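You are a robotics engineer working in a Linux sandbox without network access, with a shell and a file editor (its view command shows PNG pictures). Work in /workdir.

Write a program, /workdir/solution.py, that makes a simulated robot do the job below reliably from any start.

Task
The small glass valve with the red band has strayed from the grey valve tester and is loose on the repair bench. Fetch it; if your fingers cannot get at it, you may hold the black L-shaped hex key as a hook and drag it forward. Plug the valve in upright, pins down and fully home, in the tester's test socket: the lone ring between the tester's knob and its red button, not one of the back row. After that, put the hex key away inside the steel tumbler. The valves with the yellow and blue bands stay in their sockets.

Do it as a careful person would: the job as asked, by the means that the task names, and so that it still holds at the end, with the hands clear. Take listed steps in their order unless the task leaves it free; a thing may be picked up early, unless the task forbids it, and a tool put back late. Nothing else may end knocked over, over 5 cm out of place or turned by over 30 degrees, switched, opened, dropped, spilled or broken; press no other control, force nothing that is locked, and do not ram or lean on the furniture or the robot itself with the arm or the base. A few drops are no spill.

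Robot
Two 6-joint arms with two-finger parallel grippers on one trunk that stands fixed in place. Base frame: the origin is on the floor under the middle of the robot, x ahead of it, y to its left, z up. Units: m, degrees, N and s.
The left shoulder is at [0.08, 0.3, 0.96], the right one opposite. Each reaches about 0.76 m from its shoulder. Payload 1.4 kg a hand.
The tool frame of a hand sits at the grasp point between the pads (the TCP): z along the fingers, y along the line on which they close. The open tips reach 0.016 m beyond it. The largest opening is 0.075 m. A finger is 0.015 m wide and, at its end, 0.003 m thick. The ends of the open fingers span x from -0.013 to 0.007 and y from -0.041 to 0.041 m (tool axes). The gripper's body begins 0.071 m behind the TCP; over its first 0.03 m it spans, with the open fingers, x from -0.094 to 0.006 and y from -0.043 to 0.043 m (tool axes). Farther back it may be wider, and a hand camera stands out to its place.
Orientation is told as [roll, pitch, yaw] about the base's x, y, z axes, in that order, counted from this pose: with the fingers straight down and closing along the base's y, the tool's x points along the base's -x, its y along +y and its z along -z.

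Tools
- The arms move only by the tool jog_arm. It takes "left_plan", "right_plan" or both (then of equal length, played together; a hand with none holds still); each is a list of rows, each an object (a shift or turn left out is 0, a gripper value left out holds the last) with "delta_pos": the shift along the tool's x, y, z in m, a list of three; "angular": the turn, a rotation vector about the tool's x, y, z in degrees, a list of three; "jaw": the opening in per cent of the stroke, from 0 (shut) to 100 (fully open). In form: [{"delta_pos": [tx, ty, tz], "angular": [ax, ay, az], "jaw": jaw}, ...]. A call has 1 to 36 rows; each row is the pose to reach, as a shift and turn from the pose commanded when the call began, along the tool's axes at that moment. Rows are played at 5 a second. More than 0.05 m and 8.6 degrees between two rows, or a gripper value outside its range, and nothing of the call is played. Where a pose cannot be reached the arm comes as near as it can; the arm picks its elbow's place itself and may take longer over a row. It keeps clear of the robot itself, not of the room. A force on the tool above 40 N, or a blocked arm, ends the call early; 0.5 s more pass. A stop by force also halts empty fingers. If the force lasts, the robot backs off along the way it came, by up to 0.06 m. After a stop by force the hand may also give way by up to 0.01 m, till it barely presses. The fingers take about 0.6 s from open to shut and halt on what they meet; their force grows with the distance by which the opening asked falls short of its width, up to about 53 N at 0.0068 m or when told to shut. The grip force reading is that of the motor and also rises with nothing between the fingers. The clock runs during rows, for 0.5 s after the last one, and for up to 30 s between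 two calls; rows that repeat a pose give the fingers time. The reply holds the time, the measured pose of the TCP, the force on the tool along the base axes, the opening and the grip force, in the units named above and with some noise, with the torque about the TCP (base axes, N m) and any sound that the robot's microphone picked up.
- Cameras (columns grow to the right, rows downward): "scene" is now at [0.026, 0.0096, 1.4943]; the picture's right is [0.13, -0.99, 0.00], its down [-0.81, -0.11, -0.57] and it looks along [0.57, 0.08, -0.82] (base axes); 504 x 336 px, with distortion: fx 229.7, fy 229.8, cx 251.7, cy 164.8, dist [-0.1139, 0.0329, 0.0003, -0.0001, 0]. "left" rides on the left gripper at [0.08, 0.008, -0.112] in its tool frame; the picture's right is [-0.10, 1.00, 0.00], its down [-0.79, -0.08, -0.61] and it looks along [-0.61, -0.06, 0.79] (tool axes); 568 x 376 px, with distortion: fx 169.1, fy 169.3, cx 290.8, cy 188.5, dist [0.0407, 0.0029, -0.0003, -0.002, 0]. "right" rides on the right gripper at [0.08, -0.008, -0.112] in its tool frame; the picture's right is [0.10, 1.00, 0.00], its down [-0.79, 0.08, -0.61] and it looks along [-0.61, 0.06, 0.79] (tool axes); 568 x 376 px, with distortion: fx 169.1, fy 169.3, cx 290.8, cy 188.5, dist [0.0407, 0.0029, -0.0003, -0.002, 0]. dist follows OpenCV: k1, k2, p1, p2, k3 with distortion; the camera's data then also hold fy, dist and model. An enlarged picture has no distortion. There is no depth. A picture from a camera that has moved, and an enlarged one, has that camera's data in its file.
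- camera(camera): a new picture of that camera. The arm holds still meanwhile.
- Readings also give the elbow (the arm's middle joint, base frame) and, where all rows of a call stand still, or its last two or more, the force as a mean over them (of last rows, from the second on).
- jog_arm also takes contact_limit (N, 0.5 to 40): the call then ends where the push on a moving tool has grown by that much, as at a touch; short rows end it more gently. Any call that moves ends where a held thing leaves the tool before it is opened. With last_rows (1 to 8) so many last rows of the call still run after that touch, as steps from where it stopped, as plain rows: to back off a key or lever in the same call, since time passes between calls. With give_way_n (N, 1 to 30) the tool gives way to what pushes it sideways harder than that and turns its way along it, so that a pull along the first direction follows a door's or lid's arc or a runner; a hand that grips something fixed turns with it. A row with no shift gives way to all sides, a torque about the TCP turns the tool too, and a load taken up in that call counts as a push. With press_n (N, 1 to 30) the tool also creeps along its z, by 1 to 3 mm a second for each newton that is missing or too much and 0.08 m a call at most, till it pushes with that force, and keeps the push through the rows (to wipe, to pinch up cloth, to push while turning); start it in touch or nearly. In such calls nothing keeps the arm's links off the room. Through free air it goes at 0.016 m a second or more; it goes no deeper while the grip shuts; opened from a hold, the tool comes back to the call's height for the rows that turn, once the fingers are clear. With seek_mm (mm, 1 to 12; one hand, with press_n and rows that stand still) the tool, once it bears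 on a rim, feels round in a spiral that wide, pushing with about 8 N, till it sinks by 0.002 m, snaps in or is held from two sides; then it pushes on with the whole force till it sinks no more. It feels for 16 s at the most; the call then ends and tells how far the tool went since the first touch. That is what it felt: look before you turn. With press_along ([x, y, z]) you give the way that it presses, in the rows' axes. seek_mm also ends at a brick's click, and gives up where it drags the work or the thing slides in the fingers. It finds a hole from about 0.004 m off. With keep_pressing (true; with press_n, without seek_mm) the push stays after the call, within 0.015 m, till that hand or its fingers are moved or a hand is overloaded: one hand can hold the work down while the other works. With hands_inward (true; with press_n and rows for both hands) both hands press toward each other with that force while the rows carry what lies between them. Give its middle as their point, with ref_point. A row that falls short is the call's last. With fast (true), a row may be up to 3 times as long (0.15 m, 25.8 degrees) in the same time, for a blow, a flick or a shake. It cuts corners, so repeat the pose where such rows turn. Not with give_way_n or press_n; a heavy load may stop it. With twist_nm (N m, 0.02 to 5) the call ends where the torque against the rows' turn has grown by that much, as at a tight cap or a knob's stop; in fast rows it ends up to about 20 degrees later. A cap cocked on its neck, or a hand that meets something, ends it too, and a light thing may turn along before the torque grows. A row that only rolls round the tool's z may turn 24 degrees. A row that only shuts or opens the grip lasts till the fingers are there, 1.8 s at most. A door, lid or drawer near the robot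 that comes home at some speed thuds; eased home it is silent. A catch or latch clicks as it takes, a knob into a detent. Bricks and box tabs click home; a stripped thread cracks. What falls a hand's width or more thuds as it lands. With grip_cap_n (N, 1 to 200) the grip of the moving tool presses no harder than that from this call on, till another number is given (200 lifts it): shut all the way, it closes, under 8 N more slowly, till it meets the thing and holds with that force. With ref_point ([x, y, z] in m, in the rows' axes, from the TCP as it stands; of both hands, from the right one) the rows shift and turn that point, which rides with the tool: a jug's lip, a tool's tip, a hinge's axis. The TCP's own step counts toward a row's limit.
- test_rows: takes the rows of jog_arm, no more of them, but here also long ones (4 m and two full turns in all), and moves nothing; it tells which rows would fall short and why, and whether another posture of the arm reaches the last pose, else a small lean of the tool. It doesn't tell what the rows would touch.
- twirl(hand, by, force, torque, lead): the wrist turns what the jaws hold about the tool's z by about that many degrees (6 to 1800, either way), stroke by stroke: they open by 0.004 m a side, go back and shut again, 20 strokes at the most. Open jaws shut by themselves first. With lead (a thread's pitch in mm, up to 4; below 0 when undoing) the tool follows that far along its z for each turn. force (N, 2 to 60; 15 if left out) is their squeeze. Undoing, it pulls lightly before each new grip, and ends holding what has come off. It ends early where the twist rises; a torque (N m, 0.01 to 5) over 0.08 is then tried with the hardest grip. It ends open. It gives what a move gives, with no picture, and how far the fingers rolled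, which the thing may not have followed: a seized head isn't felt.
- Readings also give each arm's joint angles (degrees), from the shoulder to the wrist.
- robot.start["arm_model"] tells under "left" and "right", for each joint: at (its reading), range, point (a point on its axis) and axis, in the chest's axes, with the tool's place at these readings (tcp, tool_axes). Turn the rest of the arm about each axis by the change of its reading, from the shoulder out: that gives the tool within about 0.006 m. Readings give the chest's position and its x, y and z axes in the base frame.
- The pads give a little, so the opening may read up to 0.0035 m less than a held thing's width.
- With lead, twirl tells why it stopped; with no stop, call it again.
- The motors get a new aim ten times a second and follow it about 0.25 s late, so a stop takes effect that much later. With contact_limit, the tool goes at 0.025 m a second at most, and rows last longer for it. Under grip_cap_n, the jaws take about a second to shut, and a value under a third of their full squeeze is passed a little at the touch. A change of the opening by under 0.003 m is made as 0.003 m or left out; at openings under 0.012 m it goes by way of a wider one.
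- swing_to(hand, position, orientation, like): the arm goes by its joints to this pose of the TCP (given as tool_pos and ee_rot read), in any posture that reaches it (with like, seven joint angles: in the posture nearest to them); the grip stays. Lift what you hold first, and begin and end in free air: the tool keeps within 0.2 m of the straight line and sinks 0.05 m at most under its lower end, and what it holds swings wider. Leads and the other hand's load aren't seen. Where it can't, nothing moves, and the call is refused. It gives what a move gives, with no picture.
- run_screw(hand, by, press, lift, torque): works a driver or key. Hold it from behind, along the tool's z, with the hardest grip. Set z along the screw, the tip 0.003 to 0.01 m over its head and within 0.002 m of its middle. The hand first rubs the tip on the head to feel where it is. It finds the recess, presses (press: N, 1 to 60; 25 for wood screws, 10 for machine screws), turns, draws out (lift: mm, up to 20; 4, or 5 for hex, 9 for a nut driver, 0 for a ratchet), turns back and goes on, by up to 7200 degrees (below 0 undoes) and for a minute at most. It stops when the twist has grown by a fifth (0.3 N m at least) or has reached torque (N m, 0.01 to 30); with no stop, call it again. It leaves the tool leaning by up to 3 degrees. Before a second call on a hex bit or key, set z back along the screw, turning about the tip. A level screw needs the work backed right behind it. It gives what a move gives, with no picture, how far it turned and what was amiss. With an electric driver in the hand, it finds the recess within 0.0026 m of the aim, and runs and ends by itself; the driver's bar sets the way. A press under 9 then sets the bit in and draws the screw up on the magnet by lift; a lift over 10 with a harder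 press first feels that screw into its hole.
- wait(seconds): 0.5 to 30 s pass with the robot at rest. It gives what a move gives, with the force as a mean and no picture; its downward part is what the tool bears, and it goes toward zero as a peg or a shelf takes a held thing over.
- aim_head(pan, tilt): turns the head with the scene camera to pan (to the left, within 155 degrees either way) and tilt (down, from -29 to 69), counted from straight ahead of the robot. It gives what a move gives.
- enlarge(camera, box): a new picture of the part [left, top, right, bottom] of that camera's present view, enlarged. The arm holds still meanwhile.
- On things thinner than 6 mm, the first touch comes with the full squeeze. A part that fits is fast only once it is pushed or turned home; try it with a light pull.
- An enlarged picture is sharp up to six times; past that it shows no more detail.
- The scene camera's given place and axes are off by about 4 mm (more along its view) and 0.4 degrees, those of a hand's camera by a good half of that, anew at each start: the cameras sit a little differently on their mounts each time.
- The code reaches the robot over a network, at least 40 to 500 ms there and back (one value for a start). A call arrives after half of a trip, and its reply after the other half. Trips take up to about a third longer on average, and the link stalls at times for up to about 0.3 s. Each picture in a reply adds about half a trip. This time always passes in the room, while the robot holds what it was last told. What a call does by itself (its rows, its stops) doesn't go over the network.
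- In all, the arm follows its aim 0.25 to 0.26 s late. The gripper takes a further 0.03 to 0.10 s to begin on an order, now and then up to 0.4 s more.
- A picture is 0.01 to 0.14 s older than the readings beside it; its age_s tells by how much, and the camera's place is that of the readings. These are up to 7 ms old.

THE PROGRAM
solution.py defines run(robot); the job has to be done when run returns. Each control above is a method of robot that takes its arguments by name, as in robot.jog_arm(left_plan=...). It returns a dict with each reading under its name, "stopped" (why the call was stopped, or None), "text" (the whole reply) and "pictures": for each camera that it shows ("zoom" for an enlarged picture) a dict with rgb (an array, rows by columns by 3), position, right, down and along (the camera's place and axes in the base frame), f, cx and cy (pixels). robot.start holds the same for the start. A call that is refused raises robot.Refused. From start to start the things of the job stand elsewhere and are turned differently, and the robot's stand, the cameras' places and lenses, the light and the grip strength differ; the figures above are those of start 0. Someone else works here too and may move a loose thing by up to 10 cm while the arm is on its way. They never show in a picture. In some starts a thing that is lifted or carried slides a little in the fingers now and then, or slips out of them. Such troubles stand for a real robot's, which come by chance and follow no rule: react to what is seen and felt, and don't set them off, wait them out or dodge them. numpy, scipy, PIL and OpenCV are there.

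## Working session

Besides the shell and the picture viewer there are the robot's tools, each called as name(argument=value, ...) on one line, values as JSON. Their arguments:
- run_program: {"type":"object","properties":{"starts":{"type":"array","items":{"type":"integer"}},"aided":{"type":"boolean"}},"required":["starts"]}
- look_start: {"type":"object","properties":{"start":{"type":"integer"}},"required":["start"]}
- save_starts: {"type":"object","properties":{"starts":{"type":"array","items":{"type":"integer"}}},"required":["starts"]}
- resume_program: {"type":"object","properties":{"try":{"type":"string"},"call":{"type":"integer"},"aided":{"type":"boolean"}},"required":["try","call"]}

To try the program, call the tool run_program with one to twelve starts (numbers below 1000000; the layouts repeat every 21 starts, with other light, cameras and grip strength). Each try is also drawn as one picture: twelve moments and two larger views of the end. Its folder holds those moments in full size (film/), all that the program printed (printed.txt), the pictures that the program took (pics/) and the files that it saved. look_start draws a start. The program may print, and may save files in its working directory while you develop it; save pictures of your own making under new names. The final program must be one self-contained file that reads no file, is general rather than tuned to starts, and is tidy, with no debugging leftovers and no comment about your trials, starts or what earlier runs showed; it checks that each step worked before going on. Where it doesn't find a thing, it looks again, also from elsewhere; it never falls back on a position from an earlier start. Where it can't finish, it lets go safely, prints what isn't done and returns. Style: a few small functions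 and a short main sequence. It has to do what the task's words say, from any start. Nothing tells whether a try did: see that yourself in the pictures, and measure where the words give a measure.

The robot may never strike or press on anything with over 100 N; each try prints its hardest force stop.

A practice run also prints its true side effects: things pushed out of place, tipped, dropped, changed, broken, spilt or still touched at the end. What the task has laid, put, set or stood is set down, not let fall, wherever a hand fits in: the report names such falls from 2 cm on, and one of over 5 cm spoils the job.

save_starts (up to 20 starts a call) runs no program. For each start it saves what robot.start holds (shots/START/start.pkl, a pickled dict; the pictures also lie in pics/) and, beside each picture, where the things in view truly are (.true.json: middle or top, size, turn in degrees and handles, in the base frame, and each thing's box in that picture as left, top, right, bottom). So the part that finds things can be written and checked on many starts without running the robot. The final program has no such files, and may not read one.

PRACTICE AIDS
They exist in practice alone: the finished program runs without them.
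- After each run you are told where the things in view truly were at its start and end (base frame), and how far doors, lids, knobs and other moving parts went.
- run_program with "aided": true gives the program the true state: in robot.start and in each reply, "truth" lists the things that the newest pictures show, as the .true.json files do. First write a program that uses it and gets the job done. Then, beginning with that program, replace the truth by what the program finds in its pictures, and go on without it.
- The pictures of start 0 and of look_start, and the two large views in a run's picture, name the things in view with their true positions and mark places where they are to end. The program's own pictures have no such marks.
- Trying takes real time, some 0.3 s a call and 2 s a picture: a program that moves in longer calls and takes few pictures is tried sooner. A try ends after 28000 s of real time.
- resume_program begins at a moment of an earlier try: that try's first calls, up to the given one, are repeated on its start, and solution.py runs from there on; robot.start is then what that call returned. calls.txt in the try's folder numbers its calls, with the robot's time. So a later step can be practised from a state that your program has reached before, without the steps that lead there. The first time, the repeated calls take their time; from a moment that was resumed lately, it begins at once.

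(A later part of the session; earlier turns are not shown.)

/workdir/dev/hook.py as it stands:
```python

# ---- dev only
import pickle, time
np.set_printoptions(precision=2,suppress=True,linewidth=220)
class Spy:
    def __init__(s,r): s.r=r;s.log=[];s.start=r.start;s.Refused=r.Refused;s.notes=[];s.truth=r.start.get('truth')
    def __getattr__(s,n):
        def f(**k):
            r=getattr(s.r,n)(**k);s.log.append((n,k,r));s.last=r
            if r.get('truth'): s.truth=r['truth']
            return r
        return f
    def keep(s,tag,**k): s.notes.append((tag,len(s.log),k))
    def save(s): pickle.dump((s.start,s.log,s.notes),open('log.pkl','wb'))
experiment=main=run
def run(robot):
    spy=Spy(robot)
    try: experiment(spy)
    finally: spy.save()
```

```bash
cd /workdir && wc -l src/*.py && cat dev/build.sh && ls dev runs
```

```text
  110 src/a_geom.py
  204 src/b_view.py
  199 src/c_arm.py
  265 src/d_find.py
  162 src/e_plan.py
   55 src/f_things.py
  265 src/g_job.py
 1260 total
#!/bin/bash
# build.sh [experiment.py]: concatenates src/ (plus dev hook and experiment) into solution.py
cd /workdir
if [ -n "$1" ]; then cat src/[a-z]_*.py dev/hook.py "$1" > solution.py; else cat src/[a-z]_*.py > solution.py; fi
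python3 -m py_compile solution.py
dev:
ba.py
ba005.pkl
ba005g.pkl
ba006.pkl
ba2.py
ba3.pkl
ba3.py
ba4.py
build.sh
dl.py
e0.py
e1.py
e2.py
e3.py
e4.py
e5.py
fit2.py
fit3.py
fit4.py
fit5.py
fit6.py
fitm.py
gauge.py
geo.py
holder.pkl
hook.py
hover1.pkl
lag.py
lib.py
lm.py
lv.py
m0.png
m1.png
m2.png
m3.png
m4.png
m5.png
mkv.py
mont.py
mot.py
obs006.pkl
ortho.py
ov.py
pairs.pkl
r0.py
reach.py
res.py
rp.py
s11.pkl
s14.pkl
s4.pkl
sol023.py
t10.py
t11.py
t12.py
t13.py
t14.py
t15.py
t16.py
t17.py
t18.py
t19.py
t2.py
t20.py
t3.py
t4.py
t5.py
t6.py
t7.py
t8.py
t9.py
t_tester.py
tab.py
v.png
v22.pkl
valves.pkl
vw.py
x0.py
x1.py
y1.py
y2.py

runs:
003_start44
004_start0
005_start0
006_start0
006_start21
006_start42
007_start1
008_start1
009_start1
010_start1
011_start1
012_start1
013_start1
014_start1
015_start1
016_start11
016_start12
016_start14
016_start3
016_start4
016_start8
017_start14
018_start14
019_start14
020_start14
021_start14
022_start11
022_start4
023_start11
023_start4
024_start4
025_start11
```

```bash
cd /workdir && cat src/a_geom.py src/b_view.py src/c_arm.py
```

```text
"""Plug the stray valve into the tester's test socket, then put the hex key in the tumbler.

Places are given in the tester's frame: the origin is on the panel in the middle of the test
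socket, x points to the tester's back, y to its left and z up. Units: m, degrees, N.
"""
from dataclasses import dataclass

import cv2
import numpy as np
from scipy.ndimage import map_coordinates
from scipy.spatial.transform import Rotation

X, Y, Z = np.eye(3)
BENCH = -0.070                      # the bench top lies this far under the tester's panel
STROKE = 0.075                      # the jaws' largest opening


class Trouble(Exception):
    """A step did not work."""


# ---------------------------------------------------------------- geometry

def pose(turn=(0, 0, 0), shift=(0, 0, 0)):
    """4x4 transforms from rotation vectors and shifts; both may be stacked."""
    turn, shift = np.broadcast_arrays(np.radians(turn), np.asarray(shift, float))
    out = np.zeros(turn.shape[:-1] + (4, 4))
    matrices = Rotation.from_rotvec(turn.reshape(-1, 3).copy()).as_matrix()
    out[..., :3, :3] = matrices.reshape(turn.shape + (3,))
    out[..., :3, 3], out[..., 3, 3] = shift, 1
    return out


def frame(axes, origin):
    """The transform with these three axes and this origin."""
    return pose(Rotation.from_matrix(np.transpose(axes)).as_rotvec(degrees=True), origin)


def inverse(transform):
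    return np.linalg.inv(transform)


def place(transform, points):
    """Points (n x 3) carried by a transform, or by each of a stack of them."""
    return points @ np.swapaxes(transform[..., :3, :3], -1, -2) + transform[..., None, :3, 3]


def gap(start, end):
    """Shift and rotation vector, along the outer axes, from one pose to another."""
    turn = end[..., :3, :3] @ np.swapaxes(start[..., :3, :3], -1, -2)
    vectors = Rotation.from_matrix(turn.reshape(-1, 3, 3)).as_rotvec(degrees=True)
    return np.concatenate([end[..., :3, 3] - start[..., :3, 3],
                           vectors.reshape(turn.shape[:-1])], -1)


def size(vectors):
    return np.linalg.norm(vectors, axis=-1)


def unit(vectors):
    return vectors / (size(vectors)[..., None] + 1e-12)


def about(axis, angles):
    return pose(np.multiply.outer(angles, axis))


FINGERS_DOWN = about(Y, 180)


def pointing(position, heading, lean, roll=0):
    """Tool pose whose fingers lean from straight down toward a heading."""
    return (pose(shift=position) @ about(Z, heading) @ about(-Y, lean) @ FINGERS_DOWN
            @ about(Z, roll))


def bearing(vector):
    return np.degrees(np.arctan2(vector[..., 1], vector[..., 0]))


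def circle(count):
    angles = np.arange(count) * 2 * np.pi / count
    return np.c_[np.cos(angles), np.sin(angles), np.zeros(count)]


def grid(*values):
    """Every combination of the values, one to a row."""
    return np.stack(np.meshgrid(*values, indexing="ij"), -1).reshape(-1, len(values))


def linearised(function, values):
    """A function's flattened result, and its derivatives; it has to take stacked values."""
    results = function(values + 1e-5 * np.eye(len(values) + 1, len(values), -1))
    results = results.reshape(len(results), -1)
    return results[0], (results[1:] - results[0]).T / 1e-5


def estimate(model, measured, noise, mean, spread):
    """The likeliest values, given a prior (mean, covariance) and model(values) = measured.
    Returns them with their covariance and the worst misfit in standard deviations."""
    values, measured, noise = mean, np.ravel(measured), np.ravel(noise)
    for _ in range(4):
        expected, rates = linearised(model, values)
        gain = np.linalg.solve(rates @ spread @ rates.T + np.diag(noise ** 2), rates @ spread).T
        values = mean + gain @ (measured - expected + rates @ (values - mean))
    off = values - mean
    worst = max(np.abs((measured - expected) / noise).max(), np.abs(off / np.sqrt(np.diag(spread))).max())
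    return values, spread - gain @ rates @ spread, worst


# ---------------------------------------------------------------- pictures

RED = np.float32([1, -1.5, 0.5])


def camera_pose(picture):
    return frame([picture["right"], picture["down"], picture["along"]], picture["position"])


@dataclass
class View:
    """A picture with the pose of its camera."""
    picture: dict
    pose: np.ndarray

    def __post_init__(self):
        p = self.picture
        self.rgb = p["rgb"].astype(np.float32)
        self.eye = self.pose[:3, 3]
        self.lens = np.array([[p["f"], 0, p["cx"]], [0, p.get("fy", p["f"]), p["cy"]], [0, 0, 1]])
        self.distortion = np.array(p.get("dist", np.zeros(5)), float)

    def project(self, points, camera=None):
        """Pixels of points; those behind the camera land far outside the picture."""
        camera = self.pose if camera is None else camera
        local = place(inverse(camera), np.atleast_2d(points))
        flat = np.clip(local[..., :2] / np.maximum(local[..., 2:], 1e-6), -2.5, 2.5)
        k1, k2, p1, p2, _ = self.distortion
        r2, tangential = (flat ** 2).sum(-1, keepdims=True), np.array([p2, p1])
        flat = flat * (1 + k1 * r2 + k2 * r2 ** 2 + 2 * (flat @ tangential)[..., None])
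        return (flat + r2 * tangential) * np.diag(self.lens)[:2] + self.lens[:2, 2]

    def on_level(self, pixels, height):
        """Where the rays through the pixels meet a level plane."""
        pixels = np.array(pixels, float).reshape(-1, 1, 2)
        flat = cv2.undistortPoints(pixels, self.lens, self.distortion)[:, 0]
        rays = np.c_[flat, np.ones(len(flat))] @ self.pose[:3, :3].T
        return self.eye + rays * ((height - self.eye[2]) / rays[:, 2:])

    def shows(self, pixels):
        return ((pixels > 3) & (pixels < np.array(self.rgb.shape[1::-1]) - 4)).all(-1)

    def brightness(self):
        return np.log(self.rgb[..., 0] + 15)

    def redness(self, blur=0.5):
        """About 1 on red things, about 0 on grey and on brown ones."""
        return np.log(cv2.GaussianBlur(self.rgb, (0, 0), blur) + 5) @ RED

    def scale(self, point):
        """Pixels to the metre at a point."""
        return self.lens[0, 0] / size(point - self.eye)

    def at(self, image, points):
        """Values of an image of this view where it shows these points; nan where it doesn't."""
        pixels = self.project(points.reshape(-1, 3))
        return map_coordinates(image, pixels.T[::-1], order=1, cval=np.nan).reshape(points.shape[:-1])


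class Camera:
    """One of the robot's cameras; locate(picture) tells where it truly was."""

    def __init__(self, robot, name, locate):
        self.robot, self.name, self.locate = robot, name, locate
        self.whole = None

    def look(self):
        picture = self.robot.camera(camera=self.name)["pictures"][self.name]
        self.whole = View(picture, self.locate(picture))
        return self.whole

    def zoom(self, point, width):
        """A new picture, from where the last look was taken, of about this width round a point."""
        whole = View(self.whole.picture, self.locate(self.whole.picture))
        full = np.array(whole.rgb.shape[1::-1])
        part = width * whole.lens[0, 0] / size(point - whole.eye) / full[0]
        half = full / 2 * np.clip(part, 1 / 6, 0.8)
        middle = np.clip(whole.project(point)[0], half, full - half)
        reply = self.robot.enlarge(camera=self.name, box=np.r_[middle - half, middle + half].tolist())
        return View(reply["pictures"]["zoom"], self.locate(reply["pictures"]["zoom"]))


def sample(image, pixels):
    """Values of an image at pixels (m x n x 2)."""
    return cv2.remap(image, pixels.astype(np.float32), None, cv2.INTER_CUBIC)


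def slopes(image, blur=0.8):
    smooth = cv2.GaussianBlur(image, (0, 0), blur)
    return np.stack([cv2.Scharr(smooth, -1, 1, 0), cv2.Scharr(smooth, -1, 0, 1)], -1) / 32


def blobs(mask):
    """Middles and areas of the patches in a mask."""
    _, _, stats, middles = cv2.connectedComponentsWithStats(mask.astype(np.uint8))
    return middles[1:], stats[1:, cv2.CC_STAT_AREA]


def outline_in(view, points, tangents, camera=None):
    """Pixels, normals toward the bright side, and weights of an outline's points."""
    pixels = view.project(points, camera)
    along = view.project(points + 1e-4 * tangents, camera) - pixels
    length = size(along) + 1e-12
    return pixels, along[:, ::-1] * [1, -1] / length[:, None], length / length.sum()


def match_outline(slope, pixels, normals, weights, reach):
    """The shift that lays an outline on the picture's edges, and the share of it that fits."""
    shift, pixels = np.zeros(2), pixels - 0.6 * normals       # blur makes bright things look larger
    for span, step in ((reach, max(1, reach / 60)), (2, 0.25), (0.25, 0.0625)):
        steps = np.arange(-span, span + 1e-6, step)
        shifts = shift + grid(steps, steps)
        found = sample(slope, pixels + shifts[:, None])
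        strength, across = size(found), (found * normals).sum(-1)
        best = np.argmax((across * np.abs(across) / (strength + 0.02) ** 1.5) @ weights)
        shift = shifts[best]
    return shift, ((across[best] > 0.8 * strength[best]) & (strength[best] > 0.03)) @ weights


# ---------------------------------------------------------------- the tester

def disc(radius):
    return radius * circle(24), circle(24)


def oblong(half_x, half_y):
    normals = np.repeat([X, Y, -X, -Y], 8, axis=0)
    along = np.cross(Z, normals) * np.tile(np.linspace(-0.85, 0.85, 8), 4)[:, None]
    return (normals + along) * [half_x, half_y, 0], normals


# A mark is its middle and its outlines: (shape, height of its near edge, of its far edge,
# +1 if bright inside or -1 if dark).
RING = [(disc(0.0117), 0.002, 0.003, 1), (disc(0.0093), 0.003, 0.0025, -1)]
MARKS = {"meter": ([0.105, -0.0995, 0], [(oblong(0.026, 0.0423), 0.0057, 0.002, 1)]),
         "button": ([-0.005, -0.09, 0], [(disc(0.0087), 0.0054, 0.0067, 1)]),
         "knob": ([0, 0.095, 0], [(disc(0.0087), 0.0183, 0.0194, 1)]),
         "socket": ([0, 0, 0], RING),
         "spare": ([0.115, 0.12, 0], RING)}


def mark_outline(name, eye):
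    middle, outlines = MARKS[name]
    points, tangents = [], []
    for (edge, normals), near, far, sign in outlines:
        facing = ((eye - middle - edge) * normals).sum(1) > 0
        points.append(middle + edge + np.outer(np.where(facing, near, far), Z))
        tangents.append(sign * np.cross(Z, normals))
    return np.vstack(points), np.vstack(tangents)


def register(view, camera, mean, spread):
    """Correct an estimate (mean, covariance) so that the tester's marks fall where the picture
    shows them; camera(values) is the camera's pose. Also returns the names of the marks seen."""
    slope, values, doubt, seen, worst = slopes(view.brightness()), mean, spread, {}, 0

    def pixels_of(points):
        return lambda values: view.project(points, camera(values))

    for name in 2 * list(MARKS):
        at = camera(values)
        points, tangents = mark_outline(name, at[:3, 3])
        middle = points.mean(0)
        pixel, rates = linearised(pixels_of(middle), values)
        if not view.shows(pixel) or unit(at[:3, 3] - middle)[2] < 0.3:      # too flat a view misleads
            continue
        reach = min(80, 3 + 3 * np.sqrt(np.linalg.eigvalsh(rates @ doubt @ rates.T)[1]))
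        shift, share = match_outline(slope, *outline_in(view, points, tangents, at), reach)
        if share > 0.7:
            noise = 0.3 + 0.0002 * view.lens[0, 0] / size(middle - at[:3, 3])
            seen[name] = middle, pixel + shift, [noise] * 2
            middles, pixels, noises = map(np.array, zip(*seen.values()))
            values, doubt, worst = estimate(pixels_of(middles), pixels, noises, mean, spread)
    return (values, doubt, list(seen)) if worst < 4 else (mean, spread, [])


def guess_tester(view):
    """Rough pose of the tester: a red button with a bright meter and knob on a dark panel."""
    spots, areas = blobs(view.redness() > 0.4)
    spots = spots[(areas > 2) & (areas < 120)]
    if not len(spots):
        return None
    meter = grid([0.09, 0.105, 0.12], [-0.13, -0.1, -0.07], [0])
    panel = np.r_[grid([-0.04, 0.04], [-0.21, -0.14, -0.04, 0.04, 0.13], [0]),
                  grid([0.08, 0.13], [-0.19, -0.17, -0.03], [0])]
    probes = np.r_[meter, [[0, 0.095, 0.019]], panel]
    buttons = np.vstack([view.on_level(spots, z) for z in np.arange(0.75, 1.05, 0.02)])
    poses = (pose(shift=buttons)[:, None] @ about(Z, np.arange(-120, 120, 2))
             @ pose(shift=[0.005, 0.09, -0.006])).reshape(-1, 4, 4)
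    light = view.at(view.brightness(), place(poses, probes))
    scores = light[:, :9].mean(1) + 0.5 * light[:, 9] - 1.5 * np.maximum(light[:, 10:], 3.5).mean(1)
    scores = np.nan_to_num(scores - light[:, 10:].std(1), nan=-99)
    return poses[np.argmax(scores)]


def locate_tester(view, rough):
    """The tester's pose from its marks, or None if they are not there."""
    def camera(values):
        return pose(values[..., :1] * Z, values[..., 1:]) @ inverse(rough) @ view.pose

    values, _, seen = register(view, camera, np.zeros(4), np.diag([2, 0.01, 0.01, 0.015]) ** 2)
    return view.pose @ inverse(camera(values)) if len(seen) >= 4 else None


# ---------------------------------------------------------------- the arms

SHOULDER_DOWN = np.eye(6)[1]        # this joint alone lowers the hand nearly straight


class Chain:
    """An arm's kinematics as its readings tell them, in the base frame."""
    JOINTS = [0, 1, 3, 4, 5, 6]

    def __init__(self, start, side):
        model, chest = start["arm_model"][side], np.array(start["chest position"])
        self.home, limits, points, axes = (np.array(model[key], float)[self.JOINTS]
                                           for key in ("at", "range", "point", "axis"))
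        self.low, self.high = limits.T
        self.points, self.axes = points + chest, axes / size(axes)[:, None]
        self.tool = frame(model["tool_axes"], model["tcp"] + chest)
        self.twists = np.zeros((6, 4, 4))
        self.twists[:, :3, :3] = np.cross(np.eye(3), self.axes[:, None])
        self.twists[:, :3, 3] = np.cross(self.points, self.axes)
        self.leftward = np.sign(axes[0, 2])

    def links(self, joints):
        """How each link is displaced from where it was at the start."""
        angles = np.radians(joints - self.home)[..., None, None]
        links = np.eye(4) + np.sin(angles) * self.twists + (1 - np.cos(angles)) * (self.twists @ self.twists)
        for joint in range(1, 6):
            links[..., joint, :, :] = links[..., joint - 1, :, :] @ links[..., joint, :, :]
        return links

    def forward(self, joints):
        return self.links(joints)[..., 5, :, :] @ self.tool

    def solve(self, goals, seed=None):
        """Joint angles for one or many tool poses, and whether they reach them."""
        joints = np.zeros(goals.shape[:-2] + (6,)) + ([0, 40, 80, 30, 90, 0] if seed is None else seed)
        if seed is None:
            joints[..., 0] = self.leftward * bearing(goals[..., :3, 3] - self.points[0])
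        for _ in range(25):
            links = self.links(joints)
            at = links[..., 5, :, :] @ self.tool
            error = gap(at, goals) * np.repeat([1000, 3], 3)
            if np.abs(error).max(initial=0) < 0.01:
                break
            axes = (links[..., :3, :3] @ self.axes[..., None])[..., 0]
            levers = at[..., None, :3, 3] - place(links, self.points[:, None])[..., 0, :]
            rates = np.concatenate([np.radians(1000 * np.cross(axes, levers)), 3 * axes], -1)
            normal = rates @ np.swapaxes(rates, -1, -2) + 0.02 * np.eye(6)
            step = np.linalg.solve(normal, rates @ error[..., None])[..., 0]
            step *= 25 / np.maximum(np.abs(step).max(-1, keepdims=True), 25)
            joints = np.clip(joints + step, self.low + [0, 0, 20, 0, 0, 0], self.high)
        return joints, size(error) < 0.5

    def leeway(self, joints):
        """Degrees to the nearest joint limit; a nearly straight elbow counts as one."""
        return np.minimum(joints - self.low - [0, 0, 25, 0, 0, 0], self.high - joints).min(-1)


class Arm:
    """One arm, with an estimate of how its true pose differs from its readings."""
    # Joint offsets, turn and shift of the shoulder, turn and shift of the camera on its mount.
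    DOUBT = np.r_[[4] * 6, [1.5] * 3, [0.02] * 3, [0.25] * 3, [0.0025] * 3]
    DRIFT = np.r_[[0.05] * 6, [0.02] * 3, [0.0003] * 3, [0] * 6]
    STIFFNESS = np.array([80, 80, 80, 10, 10, 10])      # N m / rad
    WIGGLE = np.outer(np.linspace(2, 0, 16) * (-1) ** np.arange(16), [0.3, 1, -1, -0.7, 0.45, 0.4])

    def __init__(self, robot, side):
        self.robot, self.side, self.chain = robot, side, Chain(robot.start, side)
        self.errors, self.spread = np.zeros(18), np.diag(self.DOUBT ** 2)
        self.base, self.calibrated, self.marks_seen, self.sounds = np.eye(4), False, [], ""
        self.camera = Camera(robot, side, lambda picture: self.camera_at(picture, self.errors))
        self.mount = inverse(self.chain.tool) @ camera_pose(robot.start["pictures"][side])
        self.thing, self.hold = None, None          # what it holds, and the tool's pose on that
        self.read(robot.start)
        self.commanded = self.joints

    def read(self, reply):
        def reading(name):
            return np.array(reply[f"{self.side}_{name}"])

        turn = Rotation.from_euler("xyz", reading("ee_rot"), degrees=True).as_rotvec(degrees=True)
        told = pose(turn, reading("tool_pos")) @ FINGERS_DOWN
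        self.joints = self.chain.solve(told, reading("joint angles")[Chain.JOINTS])[0]
        self.opening, self.stopped = float(reading("gripper_width")), reply["stopped"]
        self.sounds += f" {reply.get('heard', '')}"

    @property
    def load(self):
        """Points of what it holds, in the tool's frame."""
        return place(inverse(self.hold), self.thing.body) if self.thing else np.zeros((0, 3))

    def mounting(self, errors):
        shoulder = self.chain.points[0]
        return self.base @ pose(errors[..., 6:9], shoulder + errors[..., 9:12]) @ pose(shift=-shoulder)

    def shoulder(self):
        return place(self.base, self.chain.points[:1])[0]

    def tool(self, joints=None, errors=None):
        """True pose of the tool in the tester's frame."""
        joints = self.joints if joints is None else joints
        errors = self.errors if errors is None else errors
        return self.mounting(errors) @ self.chain.forward(joints + errors[..., :6])

    def solve(self, goals, seed=None):
        """Readings at which the tool truly has these poses, and whether they can be reached."""
        joints, reached = self.chain.solve(inverse(self.mounting(self.errors)) @ goals, seed)
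        joints = joints - self.errors[:6]
        return joints, reached & (self.chain.leeway(joints) > 2)

    def reach(self, goal, seed=None):
        joints, reached = self.solve(goal, seed)
        if not np.all(reached):
            raise Trouble(f"the {self.side} arm does not reach")
        return joints

    def camera_at(self, picture, errors):
        on_hand = inverse(self.chain.forward(self.joints)) @ camera_pose(picture)
        return self.tool(errors=errors) @ on_hand @ pose(errors[..., 12:15], errors[..., 15:])

    def correct(self, view):
        """Refine the estimate by the tester's marks in a fresh view; returns the view, corrected."""
        self.errors, self.spread, self.marks_seen = register(
            view, lambda errors: self.camera_at(view.picture, errors),
            self.errors, self.spread + np.diag(self.DRIFT ** 2))
        return View(view.picture, self.camera.locate(view.picture))

    def correct_by(self, view, point, pixel, noise):
        """Refine the estimate by where a fresh view shows a known point."""
        self.errors, self.spread, _ = estimate(
            lambda errors: view.project(point, self.camera_at(view.picture, errors)),
            pixel, [noise] * 2, self.errors, self.spread + 4 * np.diag(self.DRIFT ** 2))

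    def look(self):
        return self.correct(self.camera.look())

    def play(self, path, jaw=None):
        """Command these joint angles one after the other."""
        steps = gap(np.eye(4), inverse(self.chain.forward(self.commanded)) @ self.chain.forward(np.array(path)))
        rows = [{"delta_pos": step[:3].tolist(), "angular": step[3:].tolist()} for step in steps]
        if jaw is not None:
            rows[0]["jaw"] = 100 * min(jaw / STROKE, 1)
        self.read(self.robot.jog_arm(**{self.side + "_plan": rows}))
        self.commanded, stopped = path[-1], self.stopped
        if stopped:
            self.swing(self.joints)
            raise Trouble(f"the {self.side} arm stopped: {stopped}")

    def swing(self, joints):
        goal = self.chain.forward(joints)
        angles = Rotation.from_matrix((goal @ FINGERS_DOWN)[:3, :3]).as_euler("xyz", degrees=True)
        self.read(self.robot.swing_to(hand=self.side, position=goal[:3, 3].tolist(),
                                      orientation=angles.tolist(), like=np.insert(joints, 2, 0).tolist()))
        self.commanded = joints

    def go(self, *stations, pace=0.04):
        """Move straight, joint-wise, through these angles, by about this distance a row."""
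        path = [self.commanded]
        for station in stations:
            tools = self.chain.forward(np.linspace(path[-1], station, 9))
            steps = gap(tools[:-1], tools[1:])
            rows = 8 * max(size(steps[:, :3]).max() / pace, size(steps[:, 3:]).max() / 7)
            path += list(np.linspace(path[-1], station, int(rows + 0.99) + 1)[1:])
        path.append(path[-1])
        for first in range(1, len(path), 30):
            self.play(path[first:first + 30])

    def settle(self, joints):
        """Come to rest at these angles: a small, fading wiggle works the joints' friction off."""
        if np.abs(joints - self.commanded).max() > 1.5:
            self.go(joints, pace=0.012)
        self.play([joints, *(joints + self.WIGGLE)])

    def lower(self, joints):
        """From rest above these angles, go down to them by the shoulder alone."""
        self.go(joints + 0.4 * SHOULDER_DOWN, pace=0.008)
        for _ in range(2):
            short = joints[1] - self.joints[1]
            if short > 0.3:
                self.play([self.commanded + short * SHOULDER_DOWN] * 2)

    def touch(self, joints):
        """Go down till the hand, or its load, bears lightly on what it meets at these angles."""
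        self.settle(joints - 1.5 * SHOULDER_DOWN)
        self.go(joints + 1.7 * SHOULDER_DOWN, pace=0.006)

    def push(self, joints, force):
        """Press straight down at these angles. The aim is moved by as much as each soft joint
        yields to the force, so that the hand stays as it is. The force swells and fades again."""
        rises = linearised(lambda joints: self.tool(joints)[..., 2, 3], joints)[1][0]
        yields = -np.degrees(np.degrees(rises)) / self.STIFFNESS
        self.play(joints + np.outer(np.interp(np.arange(25), [0, 9, 13, 23], [4, force, force, 4]), yields))

    def lift(self, degrees):
        self.go(self.commanded - degrees * SHOULDER_DOWN, pace=0.015)

    def set_jaws(self, opening):
        self.play([self.commanded] * 4, jaw=opening)
```

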